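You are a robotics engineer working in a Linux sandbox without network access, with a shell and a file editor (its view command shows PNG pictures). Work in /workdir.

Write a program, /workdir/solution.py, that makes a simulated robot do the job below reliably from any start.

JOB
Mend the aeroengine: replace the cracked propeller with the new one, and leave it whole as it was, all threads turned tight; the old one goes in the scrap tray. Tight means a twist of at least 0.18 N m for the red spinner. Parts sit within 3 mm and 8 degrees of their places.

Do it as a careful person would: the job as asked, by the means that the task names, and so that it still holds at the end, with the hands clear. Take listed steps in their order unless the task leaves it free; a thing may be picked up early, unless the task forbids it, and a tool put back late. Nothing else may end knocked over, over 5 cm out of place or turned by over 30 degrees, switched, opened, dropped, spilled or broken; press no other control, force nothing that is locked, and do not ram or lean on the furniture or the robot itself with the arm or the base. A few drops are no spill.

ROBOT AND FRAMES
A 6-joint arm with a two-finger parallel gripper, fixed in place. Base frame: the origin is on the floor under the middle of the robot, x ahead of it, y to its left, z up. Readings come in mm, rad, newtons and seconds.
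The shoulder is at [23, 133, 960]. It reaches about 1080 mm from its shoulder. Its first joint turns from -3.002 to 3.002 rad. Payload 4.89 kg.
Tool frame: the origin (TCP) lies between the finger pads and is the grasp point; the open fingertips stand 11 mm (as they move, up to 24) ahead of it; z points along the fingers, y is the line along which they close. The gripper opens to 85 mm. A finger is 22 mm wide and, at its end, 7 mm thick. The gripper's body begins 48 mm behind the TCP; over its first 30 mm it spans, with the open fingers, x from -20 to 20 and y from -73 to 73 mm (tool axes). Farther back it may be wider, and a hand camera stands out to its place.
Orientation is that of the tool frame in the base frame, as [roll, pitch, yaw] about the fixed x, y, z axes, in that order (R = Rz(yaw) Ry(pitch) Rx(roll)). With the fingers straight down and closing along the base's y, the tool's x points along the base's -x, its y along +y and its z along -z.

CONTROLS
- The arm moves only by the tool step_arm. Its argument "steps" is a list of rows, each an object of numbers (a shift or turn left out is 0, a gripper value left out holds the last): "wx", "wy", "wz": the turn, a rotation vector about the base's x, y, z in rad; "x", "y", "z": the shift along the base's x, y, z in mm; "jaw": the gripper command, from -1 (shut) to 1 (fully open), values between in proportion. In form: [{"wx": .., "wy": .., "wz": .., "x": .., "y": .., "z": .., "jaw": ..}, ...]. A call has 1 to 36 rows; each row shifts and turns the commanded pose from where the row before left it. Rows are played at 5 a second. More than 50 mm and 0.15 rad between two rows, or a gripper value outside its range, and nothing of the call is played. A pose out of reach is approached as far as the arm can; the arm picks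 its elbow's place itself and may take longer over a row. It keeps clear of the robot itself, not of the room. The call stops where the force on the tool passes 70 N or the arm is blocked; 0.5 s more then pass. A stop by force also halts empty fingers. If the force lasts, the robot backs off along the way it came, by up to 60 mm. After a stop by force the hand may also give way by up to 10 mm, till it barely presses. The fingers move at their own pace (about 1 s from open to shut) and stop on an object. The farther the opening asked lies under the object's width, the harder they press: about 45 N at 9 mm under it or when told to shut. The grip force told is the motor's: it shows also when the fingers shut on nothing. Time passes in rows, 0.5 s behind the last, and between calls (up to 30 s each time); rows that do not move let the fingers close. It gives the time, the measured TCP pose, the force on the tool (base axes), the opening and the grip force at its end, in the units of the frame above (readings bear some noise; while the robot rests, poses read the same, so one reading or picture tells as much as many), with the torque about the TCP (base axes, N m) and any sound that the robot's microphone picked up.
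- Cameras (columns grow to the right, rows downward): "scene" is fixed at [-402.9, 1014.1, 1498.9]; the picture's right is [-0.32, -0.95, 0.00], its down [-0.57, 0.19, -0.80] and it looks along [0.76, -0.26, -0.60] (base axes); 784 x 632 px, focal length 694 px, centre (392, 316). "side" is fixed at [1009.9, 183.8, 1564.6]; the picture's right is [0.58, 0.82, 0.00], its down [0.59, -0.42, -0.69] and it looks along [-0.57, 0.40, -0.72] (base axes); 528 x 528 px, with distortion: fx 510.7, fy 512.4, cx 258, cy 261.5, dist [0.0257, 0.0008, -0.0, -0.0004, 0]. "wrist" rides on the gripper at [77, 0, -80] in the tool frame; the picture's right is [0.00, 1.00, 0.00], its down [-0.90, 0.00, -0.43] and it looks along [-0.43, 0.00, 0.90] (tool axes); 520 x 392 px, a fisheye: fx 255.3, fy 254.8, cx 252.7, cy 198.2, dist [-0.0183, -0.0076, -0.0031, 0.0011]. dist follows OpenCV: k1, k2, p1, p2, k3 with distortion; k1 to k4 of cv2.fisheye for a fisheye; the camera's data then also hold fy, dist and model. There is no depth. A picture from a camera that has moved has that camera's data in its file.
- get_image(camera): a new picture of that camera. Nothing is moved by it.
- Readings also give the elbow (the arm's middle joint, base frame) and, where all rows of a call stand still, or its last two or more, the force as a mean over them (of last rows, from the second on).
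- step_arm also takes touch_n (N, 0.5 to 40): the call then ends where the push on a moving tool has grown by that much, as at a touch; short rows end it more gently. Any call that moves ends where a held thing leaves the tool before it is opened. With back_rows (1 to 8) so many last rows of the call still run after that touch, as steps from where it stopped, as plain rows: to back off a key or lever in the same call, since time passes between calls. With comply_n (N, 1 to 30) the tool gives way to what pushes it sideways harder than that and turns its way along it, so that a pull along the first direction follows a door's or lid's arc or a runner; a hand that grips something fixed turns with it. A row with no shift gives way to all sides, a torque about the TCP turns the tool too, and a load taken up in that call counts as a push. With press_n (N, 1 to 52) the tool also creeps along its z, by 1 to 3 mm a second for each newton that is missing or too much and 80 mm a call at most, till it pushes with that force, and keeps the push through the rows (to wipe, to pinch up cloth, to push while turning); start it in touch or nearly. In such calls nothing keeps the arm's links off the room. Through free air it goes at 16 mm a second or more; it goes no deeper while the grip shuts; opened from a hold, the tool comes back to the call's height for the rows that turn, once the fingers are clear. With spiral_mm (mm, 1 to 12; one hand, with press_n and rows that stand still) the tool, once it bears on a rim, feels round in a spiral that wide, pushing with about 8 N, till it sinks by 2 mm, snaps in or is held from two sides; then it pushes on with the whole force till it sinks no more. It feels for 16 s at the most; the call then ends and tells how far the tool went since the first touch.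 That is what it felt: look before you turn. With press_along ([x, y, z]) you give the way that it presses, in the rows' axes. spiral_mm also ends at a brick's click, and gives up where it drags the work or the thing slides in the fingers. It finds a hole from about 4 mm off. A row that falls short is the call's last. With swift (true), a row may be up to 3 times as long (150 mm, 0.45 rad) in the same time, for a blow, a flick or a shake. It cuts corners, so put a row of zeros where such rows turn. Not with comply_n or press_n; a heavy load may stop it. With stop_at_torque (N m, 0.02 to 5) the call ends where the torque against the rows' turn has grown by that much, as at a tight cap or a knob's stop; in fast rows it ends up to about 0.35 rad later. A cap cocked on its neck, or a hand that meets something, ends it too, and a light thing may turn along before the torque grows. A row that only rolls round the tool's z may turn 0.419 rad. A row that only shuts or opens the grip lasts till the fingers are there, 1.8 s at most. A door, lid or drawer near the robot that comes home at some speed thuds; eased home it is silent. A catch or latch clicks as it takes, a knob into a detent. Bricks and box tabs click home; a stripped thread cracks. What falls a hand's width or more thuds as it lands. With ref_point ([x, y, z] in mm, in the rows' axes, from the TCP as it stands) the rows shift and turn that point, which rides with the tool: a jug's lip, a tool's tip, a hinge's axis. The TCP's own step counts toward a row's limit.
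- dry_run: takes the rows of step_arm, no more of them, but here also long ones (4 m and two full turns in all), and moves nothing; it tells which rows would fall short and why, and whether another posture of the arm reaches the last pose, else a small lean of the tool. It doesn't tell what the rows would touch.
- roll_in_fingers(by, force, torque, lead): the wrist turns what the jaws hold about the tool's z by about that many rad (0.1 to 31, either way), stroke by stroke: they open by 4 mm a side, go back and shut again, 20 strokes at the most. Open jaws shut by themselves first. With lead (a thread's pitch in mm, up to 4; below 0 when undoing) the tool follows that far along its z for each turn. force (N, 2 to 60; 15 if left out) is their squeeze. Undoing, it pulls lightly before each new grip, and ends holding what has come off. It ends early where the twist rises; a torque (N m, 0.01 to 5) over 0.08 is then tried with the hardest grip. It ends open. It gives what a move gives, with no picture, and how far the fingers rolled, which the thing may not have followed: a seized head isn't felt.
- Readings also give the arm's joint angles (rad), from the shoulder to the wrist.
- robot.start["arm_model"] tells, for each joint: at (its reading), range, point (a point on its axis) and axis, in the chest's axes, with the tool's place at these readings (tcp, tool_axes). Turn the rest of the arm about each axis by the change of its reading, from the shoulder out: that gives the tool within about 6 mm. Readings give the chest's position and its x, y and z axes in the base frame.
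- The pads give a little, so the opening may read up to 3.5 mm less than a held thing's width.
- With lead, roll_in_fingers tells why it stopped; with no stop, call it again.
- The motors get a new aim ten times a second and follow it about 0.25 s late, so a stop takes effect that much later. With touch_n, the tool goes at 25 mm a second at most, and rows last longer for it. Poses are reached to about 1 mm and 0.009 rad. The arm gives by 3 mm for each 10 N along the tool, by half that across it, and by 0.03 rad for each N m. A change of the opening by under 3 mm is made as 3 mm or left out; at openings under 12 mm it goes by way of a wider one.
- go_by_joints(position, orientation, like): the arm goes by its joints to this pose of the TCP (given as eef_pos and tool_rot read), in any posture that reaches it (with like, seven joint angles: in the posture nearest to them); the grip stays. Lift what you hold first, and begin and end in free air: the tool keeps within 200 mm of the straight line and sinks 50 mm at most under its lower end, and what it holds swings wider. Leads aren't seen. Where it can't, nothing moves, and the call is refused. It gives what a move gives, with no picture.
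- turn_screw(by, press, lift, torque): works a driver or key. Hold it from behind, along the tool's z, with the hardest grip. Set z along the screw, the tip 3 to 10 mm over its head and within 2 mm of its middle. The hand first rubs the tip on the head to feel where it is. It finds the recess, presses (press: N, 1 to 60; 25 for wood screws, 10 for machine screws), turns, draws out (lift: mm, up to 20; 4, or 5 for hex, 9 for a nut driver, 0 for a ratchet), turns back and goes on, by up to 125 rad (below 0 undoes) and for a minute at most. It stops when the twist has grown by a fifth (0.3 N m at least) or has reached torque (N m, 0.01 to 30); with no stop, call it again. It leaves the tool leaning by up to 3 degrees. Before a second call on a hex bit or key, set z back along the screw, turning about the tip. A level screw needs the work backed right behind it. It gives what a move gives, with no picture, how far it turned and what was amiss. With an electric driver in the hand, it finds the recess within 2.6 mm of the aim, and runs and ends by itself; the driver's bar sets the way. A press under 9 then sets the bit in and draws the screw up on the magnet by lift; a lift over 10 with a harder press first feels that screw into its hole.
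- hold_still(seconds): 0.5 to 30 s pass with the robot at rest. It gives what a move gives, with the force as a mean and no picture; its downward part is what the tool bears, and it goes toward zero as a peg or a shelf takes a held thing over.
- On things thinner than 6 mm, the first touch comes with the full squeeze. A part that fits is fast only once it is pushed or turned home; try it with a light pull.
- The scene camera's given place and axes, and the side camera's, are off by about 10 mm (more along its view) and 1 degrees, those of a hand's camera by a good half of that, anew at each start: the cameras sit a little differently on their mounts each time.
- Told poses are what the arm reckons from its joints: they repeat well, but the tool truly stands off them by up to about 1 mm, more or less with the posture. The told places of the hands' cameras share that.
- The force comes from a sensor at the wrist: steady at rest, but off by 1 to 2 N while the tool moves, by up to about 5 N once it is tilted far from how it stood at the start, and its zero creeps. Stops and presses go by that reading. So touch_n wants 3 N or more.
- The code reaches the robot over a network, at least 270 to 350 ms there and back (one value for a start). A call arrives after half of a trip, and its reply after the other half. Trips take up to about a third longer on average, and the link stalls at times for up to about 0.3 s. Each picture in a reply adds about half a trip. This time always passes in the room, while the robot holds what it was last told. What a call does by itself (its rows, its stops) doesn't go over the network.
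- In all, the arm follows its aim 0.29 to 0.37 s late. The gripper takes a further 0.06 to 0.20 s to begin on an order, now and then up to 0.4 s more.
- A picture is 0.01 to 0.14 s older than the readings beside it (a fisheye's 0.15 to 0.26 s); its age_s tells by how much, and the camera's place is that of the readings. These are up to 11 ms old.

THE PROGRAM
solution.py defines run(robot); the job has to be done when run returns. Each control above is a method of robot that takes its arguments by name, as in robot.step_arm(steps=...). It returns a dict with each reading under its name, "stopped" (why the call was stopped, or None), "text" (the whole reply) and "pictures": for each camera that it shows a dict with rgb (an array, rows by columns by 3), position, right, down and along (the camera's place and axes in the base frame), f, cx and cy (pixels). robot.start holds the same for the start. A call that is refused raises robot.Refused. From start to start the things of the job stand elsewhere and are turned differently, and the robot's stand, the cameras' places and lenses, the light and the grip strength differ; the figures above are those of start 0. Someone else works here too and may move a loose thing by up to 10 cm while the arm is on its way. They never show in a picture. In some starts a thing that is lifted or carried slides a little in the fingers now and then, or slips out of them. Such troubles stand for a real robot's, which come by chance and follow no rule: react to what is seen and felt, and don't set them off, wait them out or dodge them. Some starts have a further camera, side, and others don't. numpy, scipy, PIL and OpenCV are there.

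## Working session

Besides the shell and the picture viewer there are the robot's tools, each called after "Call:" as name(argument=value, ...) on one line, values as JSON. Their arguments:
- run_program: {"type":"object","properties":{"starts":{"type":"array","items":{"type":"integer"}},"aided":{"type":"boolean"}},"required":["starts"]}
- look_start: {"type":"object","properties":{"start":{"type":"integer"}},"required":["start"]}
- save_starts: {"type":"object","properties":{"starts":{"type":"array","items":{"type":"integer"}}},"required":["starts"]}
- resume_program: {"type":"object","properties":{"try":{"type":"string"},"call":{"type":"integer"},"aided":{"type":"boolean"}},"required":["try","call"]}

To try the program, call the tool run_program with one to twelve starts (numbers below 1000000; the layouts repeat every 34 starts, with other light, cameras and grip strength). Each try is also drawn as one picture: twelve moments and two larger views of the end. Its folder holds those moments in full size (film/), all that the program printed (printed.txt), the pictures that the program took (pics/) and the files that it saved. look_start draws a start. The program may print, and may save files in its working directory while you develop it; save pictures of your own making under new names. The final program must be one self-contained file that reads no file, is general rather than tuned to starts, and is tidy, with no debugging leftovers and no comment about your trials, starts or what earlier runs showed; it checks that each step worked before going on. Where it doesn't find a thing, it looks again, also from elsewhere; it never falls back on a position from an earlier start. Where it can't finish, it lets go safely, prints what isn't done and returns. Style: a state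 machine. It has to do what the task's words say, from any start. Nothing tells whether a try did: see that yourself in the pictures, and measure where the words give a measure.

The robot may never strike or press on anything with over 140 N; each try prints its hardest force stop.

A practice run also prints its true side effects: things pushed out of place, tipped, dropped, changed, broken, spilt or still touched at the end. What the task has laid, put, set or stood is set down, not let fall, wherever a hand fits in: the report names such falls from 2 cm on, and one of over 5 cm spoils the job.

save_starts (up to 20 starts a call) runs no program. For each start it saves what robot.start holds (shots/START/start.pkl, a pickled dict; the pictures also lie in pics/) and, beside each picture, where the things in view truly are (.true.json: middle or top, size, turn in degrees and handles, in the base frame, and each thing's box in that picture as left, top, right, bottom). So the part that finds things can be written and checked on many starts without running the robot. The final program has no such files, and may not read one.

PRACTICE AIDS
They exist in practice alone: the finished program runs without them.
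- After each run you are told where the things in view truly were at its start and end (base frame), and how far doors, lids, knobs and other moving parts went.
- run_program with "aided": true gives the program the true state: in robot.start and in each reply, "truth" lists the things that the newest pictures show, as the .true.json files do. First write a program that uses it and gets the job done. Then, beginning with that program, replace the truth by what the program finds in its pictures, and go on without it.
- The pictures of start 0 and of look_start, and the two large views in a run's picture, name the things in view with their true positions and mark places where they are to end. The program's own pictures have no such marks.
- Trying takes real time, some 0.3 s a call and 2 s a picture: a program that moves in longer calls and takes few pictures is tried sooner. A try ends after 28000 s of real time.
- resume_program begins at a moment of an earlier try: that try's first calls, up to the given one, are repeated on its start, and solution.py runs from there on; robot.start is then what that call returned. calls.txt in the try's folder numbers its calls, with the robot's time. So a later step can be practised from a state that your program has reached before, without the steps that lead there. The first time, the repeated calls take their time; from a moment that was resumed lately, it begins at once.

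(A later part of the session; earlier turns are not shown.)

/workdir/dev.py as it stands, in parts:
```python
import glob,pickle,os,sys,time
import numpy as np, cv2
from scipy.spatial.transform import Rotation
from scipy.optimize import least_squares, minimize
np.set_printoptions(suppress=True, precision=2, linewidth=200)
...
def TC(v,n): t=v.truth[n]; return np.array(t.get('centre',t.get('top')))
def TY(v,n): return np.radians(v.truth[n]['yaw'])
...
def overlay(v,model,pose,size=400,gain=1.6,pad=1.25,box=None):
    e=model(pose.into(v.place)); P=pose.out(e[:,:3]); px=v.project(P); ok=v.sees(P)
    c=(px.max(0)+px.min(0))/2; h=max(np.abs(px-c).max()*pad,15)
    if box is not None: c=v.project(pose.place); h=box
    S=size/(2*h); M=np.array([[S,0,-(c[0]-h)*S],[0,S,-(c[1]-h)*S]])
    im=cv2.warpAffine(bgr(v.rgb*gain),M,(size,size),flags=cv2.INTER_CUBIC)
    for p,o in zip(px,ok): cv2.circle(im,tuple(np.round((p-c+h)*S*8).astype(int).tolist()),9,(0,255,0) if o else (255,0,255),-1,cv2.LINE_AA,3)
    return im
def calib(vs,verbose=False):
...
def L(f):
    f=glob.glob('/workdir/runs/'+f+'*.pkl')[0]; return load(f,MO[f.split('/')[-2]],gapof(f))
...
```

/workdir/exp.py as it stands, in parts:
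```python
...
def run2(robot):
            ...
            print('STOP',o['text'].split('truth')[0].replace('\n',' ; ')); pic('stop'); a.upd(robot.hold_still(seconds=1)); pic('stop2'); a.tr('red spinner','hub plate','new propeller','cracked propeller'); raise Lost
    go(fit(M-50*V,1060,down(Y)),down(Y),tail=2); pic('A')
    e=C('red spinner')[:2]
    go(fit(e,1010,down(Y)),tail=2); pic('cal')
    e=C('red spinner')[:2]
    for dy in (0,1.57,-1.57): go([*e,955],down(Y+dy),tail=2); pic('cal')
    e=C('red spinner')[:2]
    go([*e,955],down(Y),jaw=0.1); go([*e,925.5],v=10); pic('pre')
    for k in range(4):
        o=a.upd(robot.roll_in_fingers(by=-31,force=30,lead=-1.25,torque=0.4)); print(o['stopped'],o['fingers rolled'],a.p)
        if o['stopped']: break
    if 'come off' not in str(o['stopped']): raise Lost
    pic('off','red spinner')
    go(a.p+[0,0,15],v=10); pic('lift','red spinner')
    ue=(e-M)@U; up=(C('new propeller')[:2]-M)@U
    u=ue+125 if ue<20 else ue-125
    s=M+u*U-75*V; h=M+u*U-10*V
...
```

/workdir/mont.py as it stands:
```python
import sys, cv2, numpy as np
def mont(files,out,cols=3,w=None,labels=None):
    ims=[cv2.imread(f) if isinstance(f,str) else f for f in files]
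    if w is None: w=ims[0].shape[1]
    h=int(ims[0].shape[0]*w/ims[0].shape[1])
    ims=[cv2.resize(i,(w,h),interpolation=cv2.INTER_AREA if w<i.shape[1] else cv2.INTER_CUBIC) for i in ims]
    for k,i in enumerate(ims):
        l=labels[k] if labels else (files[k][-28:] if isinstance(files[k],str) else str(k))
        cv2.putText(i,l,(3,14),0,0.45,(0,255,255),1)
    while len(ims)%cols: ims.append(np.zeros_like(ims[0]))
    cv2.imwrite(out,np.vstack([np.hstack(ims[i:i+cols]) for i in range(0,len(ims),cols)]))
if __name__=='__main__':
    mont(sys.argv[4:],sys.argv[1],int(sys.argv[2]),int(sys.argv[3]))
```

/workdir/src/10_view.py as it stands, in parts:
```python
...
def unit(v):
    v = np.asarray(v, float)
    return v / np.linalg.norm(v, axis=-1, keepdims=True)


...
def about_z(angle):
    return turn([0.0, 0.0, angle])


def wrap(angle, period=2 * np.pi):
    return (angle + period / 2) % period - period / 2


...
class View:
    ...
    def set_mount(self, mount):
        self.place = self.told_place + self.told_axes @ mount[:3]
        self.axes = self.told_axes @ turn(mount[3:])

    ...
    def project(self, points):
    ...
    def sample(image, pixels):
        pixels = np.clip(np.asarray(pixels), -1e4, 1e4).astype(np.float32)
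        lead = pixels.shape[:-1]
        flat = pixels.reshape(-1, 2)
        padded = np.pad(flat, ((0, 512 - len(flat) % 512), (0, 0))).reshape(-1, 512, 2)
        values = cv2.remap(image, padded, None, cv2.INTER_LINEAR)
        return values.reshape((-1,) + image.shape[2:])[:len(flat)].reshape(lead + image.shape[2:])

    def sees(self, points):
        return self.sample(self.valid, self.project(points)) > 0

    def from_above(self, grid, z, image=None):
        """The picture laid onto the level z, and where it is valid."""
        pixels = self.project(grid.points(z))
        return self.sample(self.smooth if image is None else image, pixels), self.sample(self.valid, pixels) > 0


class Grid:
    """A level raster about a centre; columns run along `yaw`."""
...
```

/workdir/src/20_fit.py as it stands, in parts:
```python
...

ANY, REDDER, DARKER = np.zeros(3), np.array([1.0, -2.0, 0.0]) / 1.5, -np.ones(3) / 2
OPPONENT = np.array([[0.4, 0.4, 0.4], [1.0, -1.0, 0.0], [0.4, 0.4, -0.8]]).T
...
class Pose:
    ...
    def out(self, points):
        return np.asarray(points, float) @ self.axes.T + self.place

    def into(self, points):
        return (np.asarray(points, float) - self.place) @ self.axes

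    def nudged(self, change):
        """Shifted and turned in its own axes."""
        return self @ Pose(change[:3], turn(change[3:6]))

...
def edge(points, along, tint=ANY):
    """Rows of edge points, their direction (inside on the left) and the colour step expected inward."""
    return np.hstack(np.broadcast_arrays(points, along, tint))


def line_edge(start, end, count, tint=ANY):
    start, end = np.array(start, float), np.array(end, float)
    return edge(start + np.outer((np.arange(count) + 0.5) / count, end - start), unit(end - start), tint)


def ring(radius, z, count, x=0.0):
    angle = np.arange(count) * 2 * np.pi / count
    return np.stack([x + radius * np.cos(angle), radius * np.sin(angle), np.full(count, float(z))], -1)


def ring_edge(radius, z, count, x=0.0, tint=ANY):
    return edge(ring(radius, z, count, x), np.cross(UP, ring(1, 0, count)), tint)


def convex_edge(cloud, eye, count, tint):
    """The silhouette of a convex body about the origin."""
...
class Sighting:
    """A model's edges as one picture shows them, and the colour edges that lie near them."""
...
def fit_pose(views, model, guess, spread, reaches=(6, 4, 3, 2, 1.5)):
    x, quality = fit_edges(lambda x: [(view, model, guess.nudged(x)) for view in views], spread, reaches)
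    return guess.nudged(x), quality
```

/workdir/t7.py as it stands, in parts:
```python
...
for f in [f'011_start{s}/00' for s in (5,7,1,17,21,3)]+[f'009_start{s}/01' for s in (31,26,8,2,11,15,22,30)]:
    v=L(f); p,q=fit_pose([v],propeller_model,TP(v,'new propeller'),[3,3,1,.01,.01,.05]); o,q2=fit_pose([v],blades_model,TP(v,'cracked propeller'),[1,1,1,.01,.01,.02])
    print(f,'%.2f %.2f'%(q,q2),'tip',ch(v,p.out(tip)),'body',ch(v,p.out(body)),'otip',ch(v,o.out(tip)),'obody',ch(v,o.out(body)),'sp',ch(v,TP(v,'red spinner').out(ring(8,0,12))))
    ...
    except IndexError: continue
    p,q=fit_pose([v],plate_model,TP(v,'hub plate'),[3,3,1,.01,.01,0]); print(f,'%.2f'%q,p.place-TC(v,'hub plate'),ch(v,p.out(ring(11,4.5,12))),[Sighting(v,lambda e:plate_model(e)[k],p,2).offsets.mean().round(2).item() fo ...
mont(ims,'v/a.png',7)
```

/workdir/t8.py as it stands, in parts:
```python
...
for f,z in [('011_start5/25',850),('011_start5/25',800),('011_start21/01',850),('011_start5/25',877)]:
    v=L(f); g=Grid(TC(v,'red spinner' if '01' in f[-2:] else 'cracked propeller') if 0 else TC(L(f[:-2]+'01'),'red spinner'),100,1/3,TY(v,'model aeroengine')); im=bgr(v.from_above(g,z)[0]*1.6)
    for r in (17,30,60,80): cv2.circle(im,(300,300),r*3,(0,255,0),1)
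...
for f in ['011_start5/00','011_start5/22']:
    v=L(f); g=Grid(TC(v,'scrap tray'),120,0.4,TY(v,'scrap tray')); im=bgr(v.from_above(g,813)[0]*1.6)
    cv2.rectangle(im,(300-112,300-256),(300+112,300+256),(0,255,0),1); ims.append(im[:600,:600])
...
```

View /workdir/v/a.png

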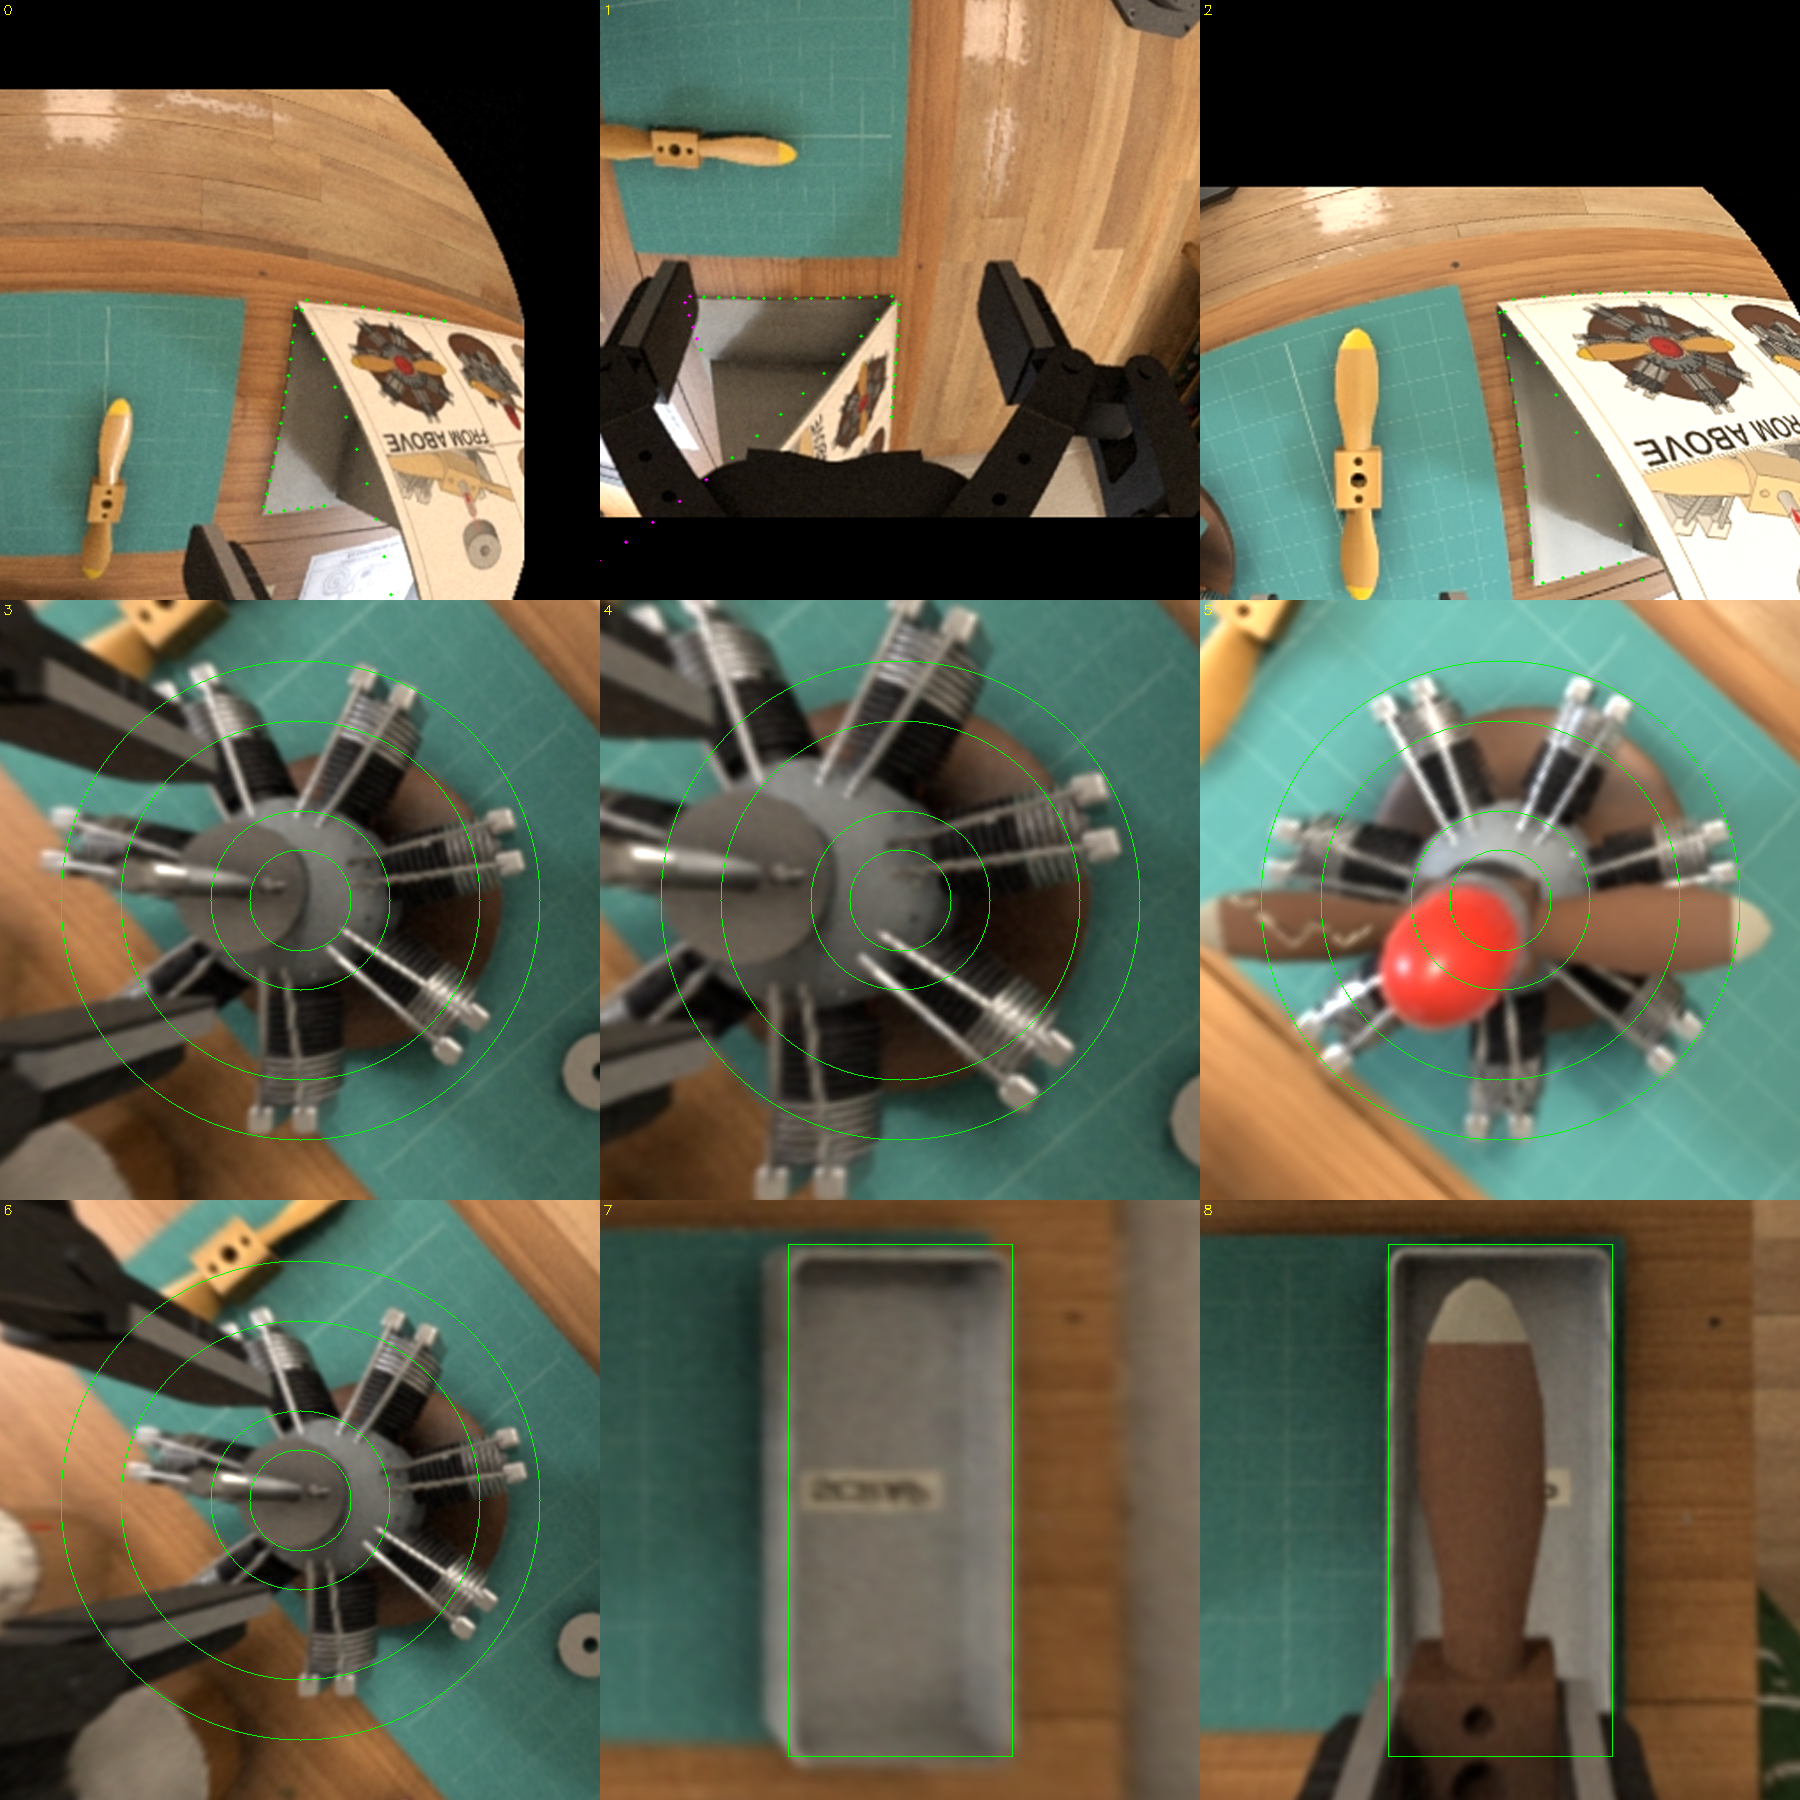

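```bash
cd /workdir && cat > src/30_models.py <<'E'
# ---------------------------------------------------------------- shapes of the things

MAT_HALF, MAT_THICK = np.array([275.0, 110.0]), 9.0
TRAY_HALF, TRAY_HEIGHT, TRAY_FLOOR = np.array([102.0, 44.5]), 24.0, 4.0
LEAFLET_LONG, LEAFLET_DEEP, LEAFLET_TOP = 420.0, 193.0, np.array([140.0, 262.0])
SPINNER_RADIUS, SPINNER_HALF = 15.0, 17.7
PLATE_RADIUS, PLATE_HALF = 17.0, 4.5
BLADE_REACH, HUB_HALF = 84.0, np.array([16.0, 13.0, 7.0])
HUB_HOLES = ((4.4, 14, 0), (2.4, 8, -11), (2.4, 8, 11))
# Sections of a blade: distance from the middle, half chord, half thickness, pitch angle.
BLADE = np.array([[20, 8.8, 4.0, 0.67], [30, 10.0, 3.0, 0.55], [42, 12.3, 2.4, 0.43], [55, 12.7, 2.0, 0.35],
                  [68, 11.1, 1.8, 0.27], [76, 8.6, 1.7, 0.25], [82, 4.2, 1.6, 0.22]])
# The engine, from the middle of its foot.
CYLINDER_STEP = 2 * np.pi / 7
FOOT_RADIUS, FOOT_TOP, FLANGE_TOP, SHAFT_TOP = 62.0, 10.0, 88.0, 122.0
ROCKER_PLACE, ROCKER_HALF = np.array([76.5, 5.5, 64.0]), np.array([3.0, 2.7, 2.7])


def rectangle(half):
    corners = np.array([(-1, -1), (1, -1), (1, 1), (-1, 1)]) * half
    return list(zip(corners, np.roll(corners, -1, 0)))


def slab_edge(half, low, high, eye, tint):
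    sides = []
    for start, end in rectangle(half):
        along = unit(end - start)
        z = low if (eye[:2] - start) @ [along[1], -along[0]] > 0 else high
        sides.append(line_edge([*start, z], [*end, z], int(np.linalg.norm(end - start) / 15), tint))
    return np.vstack(sides)


def mat_model(eye):
    return slab_edge(MAT_HALF, -MAT_THICK, 0.0, eye, TEALER)


def tray_model(eye):
    return slab_edge(TRAY_HALF, 0.0, TRAY_HEIGHT, eye, ANY)


def leaflet_model(eye):
    """From the front corner next to the mat; x points to the mat, y to the back."""
    return np.vstack([line_edge([0, 0, 0], [0, LEAFLET_DEEP, 0], 16), line_edge([-150, 0, 0], [0, 0, 0], 10),
                      line_edge([0, 0, 0], [0, *(0.7 * LEAFLET_TOP)], 12)])


def engine_model(eye):
    edges = [ring_edge(FOOT_RADIUS, FOOT_TOP, 42)]
    corners = np.array(list(product((-1, 1), repeat=3))) * ROCKER_HALF
    for k, side in product(range(7), (-1, 1)):
        rocker = Pose(np.zeros(3), about_z(k * CYLINDER_STEP)) @ Pose(ROCKER_PLACE * [1, side, 1])
        rows = slab_edge_points(rocker.into(eye))
        edges.append(edge(rocker.out(rows[:, :3]), rows[:, 3:6] @ rocker.axes.T, -DARKER))
    return np.vstack(edges)


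def slab_edge_points(eye):
    rows = []
    for start, end in rectangle(ROCKER_HALF[:2])[:3]:
        along = unit(end - start)
        z = ROCKER_HALF[2] * (-1 if (eye[:2] - start) @ [along[1], -along[0]] > 0 else 1)
        rows.append(line_edge([*start, z], [*end, z], 2))
    return np.vstack(rows)


SPINNER_SKIN = np.vstack([ring(SPINNER_RADIUS, -SPINNER_HALF, 48)] + [
    ring(SPINNER_RADIUS * np.cos(a) ** 1.3, SPINNER_HALF - 23.4 * (1 - np.sin(a)), 48)
    for a in np.linspace(0, np.pi / 2, 14)])


def spinner_model(eye):
    return convex_edge(SPINNER_SKIN, eye, 40, REDDER)


def plate_model(eye):
    return np.vstack([ring_edge(PLATE_RADIUS, PLATE_HALF, 36), ring_edge(4.3, PLATE_HALF, 14)])


def blade_skin():
    """Rings of points round both blades."""
    reach = np.linspace(BLADE[0, 0], BLADE[-1, 0], 16)
    chord, thick, pitch = (np.interp(reach, BLADE[:, 0], BLADE[:, k])[:, None] for k in (1, 2, 3))
    circle = ring(1, 0, 24)
    across = (chord * circle[:, 0] + 1j * thick * circle[:, 1]) * np.exp(1j * pitch)
    one = np.stack(np.broadcast_arrays(reach[:, None], across.real, across.imag), -1)
    return np.stack([one, one * [-1, -1, 1]])


BLADE_SKIN = blade_skin()


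def blades_model(eye):
    side = np.cross([1, 0, 0], -eye)
    edges = []
    for blade in BLADE_SKIN:
        offset = blade - eye
        bearing = (offset @ side) / -(offset[..., 1:] @ eye[1:])
        for pick, way in ((bearing.argmax(1), -1), (bearing.argmin(1), 1)):
            points = blade[np.arange(len(blade)), pick]
            along = unit(np.gradient(points, axis=0))
            edges.append(edge(points, way * along * np.sign(along[:, :1])))
        end = np.sign(blade[0, 0, 0])
        edges += 3 * [edge([[end * BLADE_REACH, 0, 0]], [0, end, 0])]
    return np.vstack(edges)


def propeller_model(eye):
    top = HUB_HALF[2]
    edges = [blades_model(eye)]
    if eye[2] > 0.25 * np.linalg.norm(eye):
        edges += [ring_edge(radius, top, count, x, DARKER) for radius, count, x in HUB_HOLES]
    for start, end in rectangle(HUB_HALF[:2]):
        edges.append(line_edge([*start, top], [*end, top], 8))
        if start[1] == end[1] and eye[1] / start[1] > 1:
            edges.append(line_edge([*start, -top], [*end, -top], 8))
    return np.vstack(edges)
E
python3 - <<'E'
s=open('/workdir/src/20_fit.py').read()
s=s.replace("ANY, REDDER, DARKER = np.zeros(3), np.array([1.0, -2.0, 0.0]) / 1.5, -np.ones(3) / 2","ANY, DARKER = np.zeros(3), -np.ones(3) / 2\nREDDER, TEALER = np.array([0.7, -1.4, 0.0]), np.array([-1.5, 1.5, 0.0])")
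open('/workdir/src/20_fit.py','w').write(s)
s=open('/workdir/dev.py').read()
s=s.replace("import numpy as np, cv2","import numpy as np, cv2\nfrom itertools import product\nfrom dataclasses import dataclass, field")
open('/workdir/dev.py','w').write(s)
E
cat > t9.py <<'E'
import dev
from dev import *
fs=[f'011_start{s}/{k}' for s in (5,7,21) for k in ('00','01','02','03','04','05')]+['011_start5/25','011_start5/19','011_start5/30','011_start5/37','011_start5/46']
V=[L(f) for f in fs]; P=[]
for v in V:
    c=calib([L(v.name.split('/')[-2]+'/0%d'%k) for k in range(5)])[1][0][2].place
    P.append(Pose([c[0],c[1],789],about_z(TY(v,'model aeroengine')+np.pi/2)))
def setp(s):
    dev.ROCKER_PLACE[:]=s[:3]; dev.ROCKER_HALF[:]=s[3:6]; dev.FOOT_RADIUS,dev.FOOT_TOP=s[6:8]
s=np.array([76.5,5.5,64,3,2.7,2.7,62,10.])
for it in range(8):
    setp(s); obs=[]
    for v,p in zip(V,P):
        p,q=fit_pose([v],dev.engine_model,p,[0.05,0.05,0,0,0,.02],(3,2)); eye=p.into(v.place); ok=v.sees(p.out(dev.engine_model(eye)[:,:3]))
        obs.append((v,p,eye,ok,Sighting(v,dev.engine_model,p,[5,4,3,3,2,2,2,2][it])))
    def res(s):
        setp(s); return np.concatenate([((v.project(p.out(dev.engine_model(eye)[ok,:3]))*k.normals).sum(1)-k.targets)*k.weights for v,p,eye,ok,k in obs])
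    s=least_squares(res,s,loss='cauchy',f_scale=.5,max_nfev=5,diff_step=1e-3).x; print(s)
setp(s); ims=[]
for f,v,p in zip(fs,V,P):
    r,q=fit_pose([v],dev.engine_model,p.nudged(np.array([1.5,-1,0,0,0,.01])),[3,3,0,0,0,.05]); print(f,'%.2f'%q,(r.place-p.place)[:2],np.degrees(wrap(r.yaw-p.yaw)).round(2))
    ims.append(overlay(v,dev.engine_model,r,600,pad=1.05))
mont([ims[k] for k in (0,2,9,18,20,21)],'v/a.png',3)
E
time python3 t9.py
```

```text
[75.25  5.79 64.07  1.75  2.78  2.35 62.27  9.93]
[ 89.55   6.53  64.91 -11.72   3.59   0.17  63.06   8.57]
[84.59  6.62 64.67 -6.81  3.75  0.56 63.53  7.47]
[84.01  6.56 64.41 -6.26  3.88  0.88 64.21  5.92]
[ 88.8    6.6   64.36 -11.04   3.83   0.88  65.05   4.25]
[ 97.75   6.63  64.25 -19.99   3.84   0.98  65.96   2.47]
[105.86   6.65  64.04 -28.12   3.95   1.23  66.17   2.38]
[137.53   6.72  64.14 -59.79   3.91   1.13  66.25   2.58]
011_start5/00 0.48 [-0.1   0.34] 0.88
011_start5/01 0.44 [ 0.22 -0.04] -0.17
011_start5/02 0.47 [0.18 0.07] 1.46
011_start5/03 0.41 [0.65 0.07] 1.02
011_start5/04 0.39 [0.48 0.12] 0.38
011_start5/05 0.42 [ 0.37 -0.02] 0.78
011_start7/00 0.44 [-0.64  0.33] 1.02
011_start7/01 0.40 [-0.35 -0.02] 0.38
011_start7/02 0.42 [-0.04  0.14] 0.61
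011_start7/03 0.36 [0.13 0.77] -0.1
011_start7/04 0.32 [ 0.15 -0.02] 0.19
011_start7/05 0.37 [-0.09  0.2 ] 0.25
011_start21/00 0.43 [-0.33 -0.23] 0.25
011_start21/01 0.40 [0.13 0.24] -0.43
011_start21/02 0.49 [-0.4   0.21] 0.14
011_start21/03 0.38 [ 0.3  -0.04] 0.78
011_start21/04 0.47 [ 0.25 -0.14] -0.63
011_start21/05 0.41 [-0.33 -0.14] 1.17
011_start5/25 0.50 [-2.62  2.55] 0.57
011_start5/19 0.36 [-2.18  2.28] 0.22
011_start5/30 0.39 [-2.1   2.21] -0.32
011_start5/37 0.23 [ 1.07 -1.41] -0.65
011_start5/46 0.44 [-2.21  1.2 ] 1.21
real	0m17.412s
user	0m19.426s
sys	0m0.647s
```

View /workdir/v/a.png

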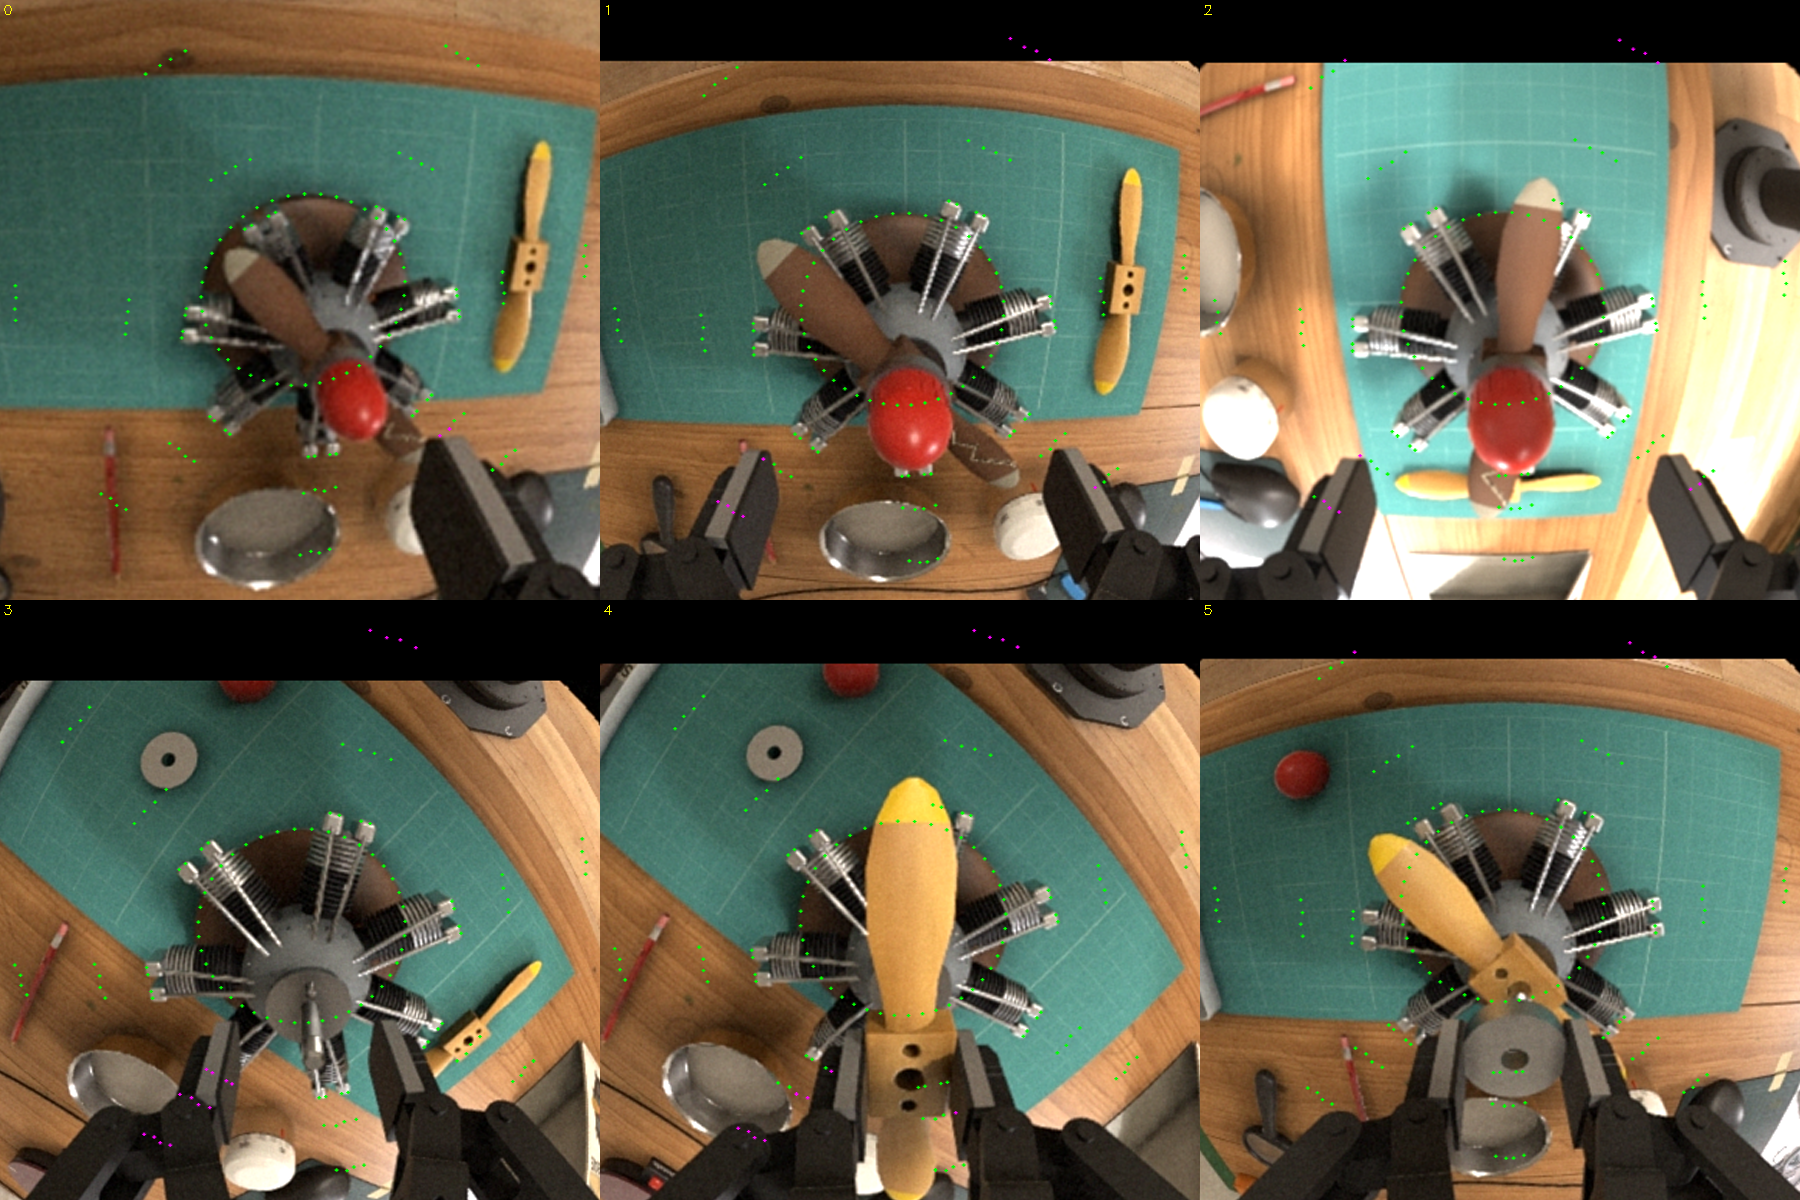

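```bash
cd /workdir && python3 - <<'E'
s=open('src/30_models.py').read()
a=s.index("def engine_model"); b=s.index("SPINNER_SKIN =")
s=s[:a]+'''def rocker_edges():
    """The bright caps at the ends of the seven cylinders."""
    rows = []
    for k, side in product(range(7), (-1, 1)):
        rocker = Pose(np.zeros(3), about_z(k * CYLINDER_STEP)) @ Pose(ROCKER_PLACE * [1, side, 1])
        rows += [line_edge(rocker.out([*start, 0]), rocker.out([*end, 0]), 2, -DARKER)
                 for start, end in rectangle(ROCKER_HALF)[:3]]
    return np.vstack(rows)


ROCKER_EDGES = rocker_edges()


def engine_model(eye):
    foot = ring_edge(FOOT_RADIUS, 2.5, 49, tint=-TEALER)
    return np.vstack([ROCKER_EDGES, foot[foot[:, :2] @ eye[:2] > -1000]])


'''+s[b:]
s=s.replace("FOOT_RADIUS, FOOT_TOP, FLANGE_TOP, SHAFT_TOP = 62.0, 10.0, 88.0, 122.0","FOOT_RADIUS, FLANGE_TOP, SHAFT_TOP = 66.2, 88.0, 122.0")
s=s.replace("np.array([76.5, 5.5, 64.0]), np.array([3.0, 2.7, 2.7])","np.array([74.7, 6.7, 64.2]), np.array([3.0, 3.5])")
open('src/30_models.py','w').write(s)
s=open('t9.py').read()
s=s.replace("dev.ROCKER_HALF[:]=s[3:6]; dev.FOOT_RADIUS,dev.FOOT_TOP=s[6:8]","dev.ROCKER_HALF[1]=s[3]; dev.FOOT_RADIUS=s[4]; dev.ROCKER_EDGES=dev.rocker_edges()").replace("[76.5,5.5,64,3,2.7,2.7,62,10.]","[74.7,6.7,64.2,3.5,66.2]").replace("for v,p in zip(V,P):","for v,p in zip(V[:18],P):").replace("range(8)","range(4)").replace("[5,4,3,3,2,2,2,2]","[3,2,2,2]")
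open('t9.py','w').write(s)
E
cat > src/40_find.py <<'E'
# ---------------------------------------------------------------- finding things by colour and outline

# Colours: log(red / green), log(blue / green), and how far each may be off.
TEAL, WOOD, GREY = (-0.32, -0.10, 0.22, 0.22), (0.37, -0.47, 0.16, 0.20), (0.08, -0.10, 0.14, 0.18)
RED, YELLOW = (1.30, -0.25, 0.55, 0.50), (0.24, -1.25, 0.20, 0.52)
OCHRE, BROWN, PALE = (0.32, -0.60, 0.15, 0.22), (0.42, -0.32, 0.15, 0.13), (0.14, -0.20, 0.12, 0.14)


def likeness(rgb, colour):
    chroma = np.log((rgb[..., ::2] + 4) / (rgb[..., 1:2] + 4))
    return 1 / (1 + (((chroma - colour[:2]) / colour[2:]) ** 2).sum(-1) ** 2)


def patch(xs, ys, mirrored=False):
    points = np.array(list(product(xs, ys)), float)
    return np.vstack([points, -points]) if mirrored else points


def rings(*radii):
    return np.vstack([ring(radius, 0, 24)[:, :2] for radius in radii])


def border(half):
    return np.vstack([np.linspace(start, end, int(np.linalg.norm(end - start) / 10)) for start, end in rectangle(half)])


def spokes(radii, widths, phase):
    return np.vstack([patch(radii, widths) @ about_z((k + phase) * CYLINDER_STEP)[:2, :2].T for k in range(7)])


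def propeller_pattern(body, tips):
    reach = np.arange(10, 68, 4)
    return [(patch((73, 76, 79), (-2, 0, 2), True), tips, 0.6), (patch(reach, (-4, 0, 4), True), body, 0.4),
            (patch(reach, (-22, -18, 18, 22), True), body, -0.2), (patch((72, 78), (-18, 18), True), tips, -0.4)]


@dataclass(frozen=True, eq=False)
class Kind:
    """How a thing looks: its edges, and patches of colour (points, colour, weight) at `height` over its origin."""
    name: str
    model: object
    pattern: list
    height: float
    period: float = 0.0
    step: float = 2.0


MAT = Kind("mat", mat_model, [(patch(np.arange(-265, 266, 10), np.arange(-100, 101, 10)), TEAL, 1),
                              (border(MAT_HALF + 15), TEAL, -1)], 0, np.pi, 8)
TRAY = Kind("scrap tray", tray_model, [(patch(np.arange(-95, 96, 10), np.arange(-38, 39, 9.5)), GREY, 1),
                                       (border(TRAY_HALF + 14), GREY, -1)], TRAY_HEIGHT / 2, np.pi, 4)
LEAFLET = Kind("leaflet", leaflet_model, [
    (patch((-25, -15, -5), np.arange(5, 190, 8)), GREY, 1), (patch((5, 12), np.arange(-10, 200, 8)), GREY, -0.7),
    (patch(np.arange(-60, 0, 8), (-14, -6)), GREY, -0.3)], 0, 2 * np.pi, 3)
ENGINE = Kind("engine", engine_model, [(spokes((40, 50, 60, 70), (-6, 0, 6), 0), GREY, 1),
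                                       (spokes((60, 70, 80), (-6, 0, 6), 0.5), GREY, -1)], 60, CYLINDER_STEP)
SPINNER = Kind("spinner", spinner_model, [(rings(4, 8, 12), RED, 1), (rings(26), RED, -1)], 0)
PLATE = Kind("hub plate", plate_model, [(rings(8, 11, 14), GREY, 1), (rings(23), GREY, -1)], PLATE_HALF)
OLD = Kind("cracked propeller", propeller_model, propeller_pattern(BROWN, PALE), 1, np.pi)
NEW = Kind("new propeller", propeller_model, propeller_pattern(OCHRE, YELLOW), 1, np.pi)


def colour_match(views, kind, pose):
    """How well the pictures show the thing's colours there, from 0 to 1."""
    total = 0.0
    for points, colour, weight in kind.pattern:
        points = pose.out(np.column_stack([points, np.full(len(points), kind.height)]))
        values = np.concatenate([
            likeness(view.sample(view.smooth, view.project(points[view.sees(points)])), colour) for view in views])
        total += weight * values.sum() / max(len(values), len(points) / 2)
    return total


def candidates(views, kind, centre, half, z, count, yaws=None):
    """The level poses at height z, within `half` of `centre`, whose colours match best."""
    size = max(np.abs(points).max() for points, _, _ in kind.pattern)
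    grid = Grid(centre, half + size, kind.step)
    above = [view.from_above(grid, z + kind.height) for view in views]
    seen = np.maximum(sum(valid for _, valid in above), 1)
    maps = {colour: (sum(likeness(rgb, colour) * valid for rgb, valid in above) / seen).astype(np.float32)
            for _, colour, _ in kind.pattern}
    if yaws is None:
        yaws = np.arange(0, kind.period or 1e-3, min(0.06, 2 * kind.step / size))
    middle = int(1.5 * size / kind.step) + 1
    scores = np.zeros((len(yaws),) + seen.shape, np.float32)
    for (k, yaw), colour in product(enumerate(yaws), maps):
        kernel = np.zeros((2 * middle + 1, 2 * middle + 1), np.float32)
        for points, _, weight in (part for part in kind.pattern if part[1] == colour):
            cols, rows = np.round(about_z(yaw)[:2, :2] @ points.T / kind.step).astype(int) + middle
            np.add.at(kernel, (rows, cols), weight / len(points))
        scores[k] += cv2.filter2D(maps[colour], -1, kernel, borderType=cv2.BORDER_CONSTANT)
    best = scores.max(0)
    places = grid.points(z)
    best[np.abs(places[..., :2] - grid.centre).max(-1) > half] = -1
    found = []
    while len(found) < count and best.max() > 0.15:
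        cell = np.unravel_index(best.argmax(), best.shape)
        found.append(Pose(places[cell], about_z(yaws[scores[(slice(None), *cell)].argmax()])))
        best[np.linalg.norm(places - places[cell], axis=-1) < 20] = -1
    return found
E
python3 t9.py; cat > t10.py <<'E'
from dev import *
for f in [f'011_start{s}/00' for s in (5,7,1,17,21,3)]+[f'009_start{s}/00' for s in (31,26,8,2,11,15,22,30,4,19,28,32)]:
    v=L(f); v.set_mount(np.zeros(6)); m=TC(v,'teal project board'); out=f
    for kind,n,z in ((MAT,'teal project board',789),(TRAY,'scrap tray',789),(ENGINE,'red spinner',789),(SPINNER,'red spinner',918),(NEW,'new propeller',796),(OLD,'cracked propeller',884)):
        t=time.time(); c=candidates([v],kind,m,300,z,2); t=time.time()-t
        out+=' | %s %.1fs'%(kind.name[:4],t)
        for p in c: out+=' %.0f/%.2f'%(np.linalg.norm((p.place-TC(v,n))[:2]),colour_match([v],kind,p))
    print(out)
E
python3 t10.py
```

```text
[74.87  7.02 64.96  3.68 66.37]
[74.86  7.03 64.94  3.69 66.36]
[74.86  7.04 64.94  3.69 66.35]
[74.86  7.04 64.95  3.69 66.35]
011_start5/00 0.91 [-0.38  0.65] 0.45
011_start5/01 0.84 [0.11 0.1 ] 0.26
011_start5/02 0.85 [0.17 0.12] 0.31
011_start5/03 0.63 [0.42 0.21] 0.25
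011_start5/04 0.67 [0.38 0.14] 0.38
011_start5/05 0.64 [0.41 0.24] 0.3
011_start7/00 0.87 [-1.06  0.36] 0.73
011_start7/01 0.82 [-0.41 -0.03] 0.67
011_start7/02 0.80 [-0.23  0.2 ] 0.62
011_start7/03 0.72 [-0.13  0.31] 0.72
011_start7/04 0.72 [-0.06  0.09] 0.58
011_start7/05 0.62 [0.01 0.05] 0.58
011_start21/00 0.86 [-0.62  0.04] 0.25
011_start21/01 0.82 [-0.12  0.26] 0.28
011_start21/02 0.82 [-0.29  0.22] 0.34
011_start21/03 0.67 [0.12 0.05] 0.29
011_start21/04 0.81 [-0.08 -0.05] 0.18
011_start21/05 0.71 [-0.24  0.03] 0.29
011_start5/25 0.74 [-2.42  2.75] 0.12
011_start5/19 0.71 [-2.24  2.5 ] 0.04
011_start5/30 0.67 [-2.41  2.42] 0.05
011_start5/37 0.72 [-2.24  2.39] 0.01
011_start5/46 0.79 [-2.67  1.66] 0.05
011_start5/00 | mat 0.1s 11/0.55 51/0.54 | scra 0.1s 8/0.98 21/0.80 | engi 0.2s 7/0.74 29/0.50 | spin 0.0s 7/0.91 239/0.41 | new  0.9s 9/0.88 25/0.41 | crac 0.9s 8/0.65 201/0.61
011_start7/00 | mat 0.1s 18/0.52 40/0.51 | scra 0.1s 15/0.93 14/0.80 | engi 0.1s 9/0.61 18/0.45 | spin 0.0s 4/0.94 283/0.43 | new  0.8s 10/0.66 125/0.36 | crac 0.8s 7/0.70 233/0.58
011_start1/00 | mat 0.1s 11/0.58 91/0.55 | scra 0.1s 4/0.96 24/0.79 | engi 0.1s 9/0.75 133/0.46 | spin 0.0s 1/0.92 307/0.44 | new  0.7s 11/0.80 21/0.39 | crac 0.7s 5/0.88 257/0.60
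011_start17/00 | mat 0.1s 29/0.57 8/0.57 | scra 0.1s 8/0.95 17/0.80 | engi 0.1s 4/0.72 28/0.42 | spin 0.0s 6/0.89 264/0.37 | new  0.8s 7/0.86 97/0.49 | crac 0.7s 7/0.69 276/0.62
011_start21/00 | mat 0.1s 8/0.52 57/0.49 | scra 0.1s 15/0.94 11/0.77 | engi 0.1s 10/0.65 32/0.45 | spin 0.0s 11/0.93 268/0.28 | new  0.7s 12/0.82 153/0.42 | crac 0.7s 6/0.81 265/0.56
011_start3/00 | mat 0.1s 0/0.58 74/0.57 | scra 0.1s 22/0.86 25/0.70 | engi 0.1s 9/0.70 125/0.54 | spin 0.0s 7/0.87 270/0.43 | new  0.7s 8/0.86 81/0.52 | crac 0.6s 9/0.66 290/0.63
009_start31/00 | mat 0.1s 8/0.57 23/0.55 | scra 0.1s 7/0.97 24/0.80 | engi 0.1s 8/0.76 30/0.40 | spin 0.0s 5/0.92 286/0.39 | new  0.7s 10/0.55 25/0.33 | crac 0.7s 6/0.81 293/0.65
009_start26/00 | mat 0.1s 11/0.54 11/0.51 | scra 0.1s 8/0.97 18/0.81 | engi 0.1s 10/0.74 430/0.55 | spin 0.0s 11/0.91 | new  0.7s 18/0.61 162/0.41 | crac 0.6s 10/0.67 265/0.58
009_start8/00 | mat 0.1s 0/0.46 57/0.43 | scra 0.1s 12/0.87 28/0.70 | engi 0.1s 10/0.53 178/0.45 | spin 0.0s 4/0.89 257/0.33 | new  0.6s 8/0.81 111/0.44 | crac 0.7s 7/0.65 247/0.61
009_start2/00 | mat 0.1s 11/0.55 11/0.54 | scra 0.1s 3/0.97 17/0.79 | engi 0.1s 1/0.71 30/0.46 | spin 0.0s 9/0.91 277/0.32 | new  0.8s 4/0.82 90/0.49 | crac 0.8s 3/0.75 142/0.54
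009_start11/00 | mat 0.1s 0/0.59 45/0.58 | scra 0.1s 6/0.91 25/0.74 | engi 0.2s 11/0.59 120/0.49 | spin 0.0s 6/0.88 272/0.43 | new  0.9s 9/0.71 57/0.36 | crac 0.9s 9/0.64 154/0.60
009_start15/00 | mat 0.1s 8/0.51 18/0.51 | scra 0.1s 4/0.97 23/0.77 | engi 0.2s 4/0.62 114/0.56 | spin 0.0s 16/0.90 4/0.25 | new  0.9s 17/0.73 119/0.43 | crac 0.9s 209/0.62 243/0.60
009_start22/00 | mat 0.1s 8/0.59 58/0.58 | scra 0.1s 5/0.97 15/0.79 | engi 0.2s 6/0.69 30/0.44 | spin 0.0s 11/0.91 263/0.44 | new  0.8s 6/0.81 145/0.43 | crac 0.8s 5/0.84 228/0.60
009_start30/00 | mat 0.1s 8/0.56 45/0.54 | scra 0.1s 0/0.95 20/0.77 | engi 0.2s 6/0.72 24/0.45 | spin 0.0s 7/0.92 299/0.34 | new  0.8s 3/0.83 91/0.51 | crac 0.7s 4/0.78 292/0.64
009_start4/00 | mat 0.1s 18/0.56 40/0.55 | scra 0.1s 7/0.97 15/0.78 | engi 0.2s 8/0.75 35/0.49 | spin 0.0s 12/0.91 293/0.34 | new  0.8s 472/0.38 450/0.38 | crac 0.8s 8/0.73 297/0.61
009_start19/00 | mat 0.1s 0/0.59 23/0.56 | scra 0.1s 7/0.96 18/0.79 | engi 0.2s 8/0.67 31/0.48 | spin 0.0s 7/0.92 248/0.36 | new  0.8s 479/0.37 583/0.37 | crac 0.8s 3/0.79 223/0.58
009_start28/00 | mat 0.1s 23/0.59 79/0.59 | scra 0.1s 7/0.96 17/0.80 | engi 0.2s 10/0.70 25/0.49 | spin 0.0s 6/0.93 306/0.37 | new  0.8s 417/0.32 438/0.32 | crac 0.8s 8/0.67 160/0.65
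009_start32/00 | mat 0.1s 18/0.57 40/0.57 | scra 0.1s 18/0.96 14/0.79 | engi 0.1s 7/0.61 220/0.44 | spin 0.0s 3/0.93 298/0.41 | new  0.8s 34/0.33 590/0.32 | crac 0.8s 8/0.66 338/0.57
```

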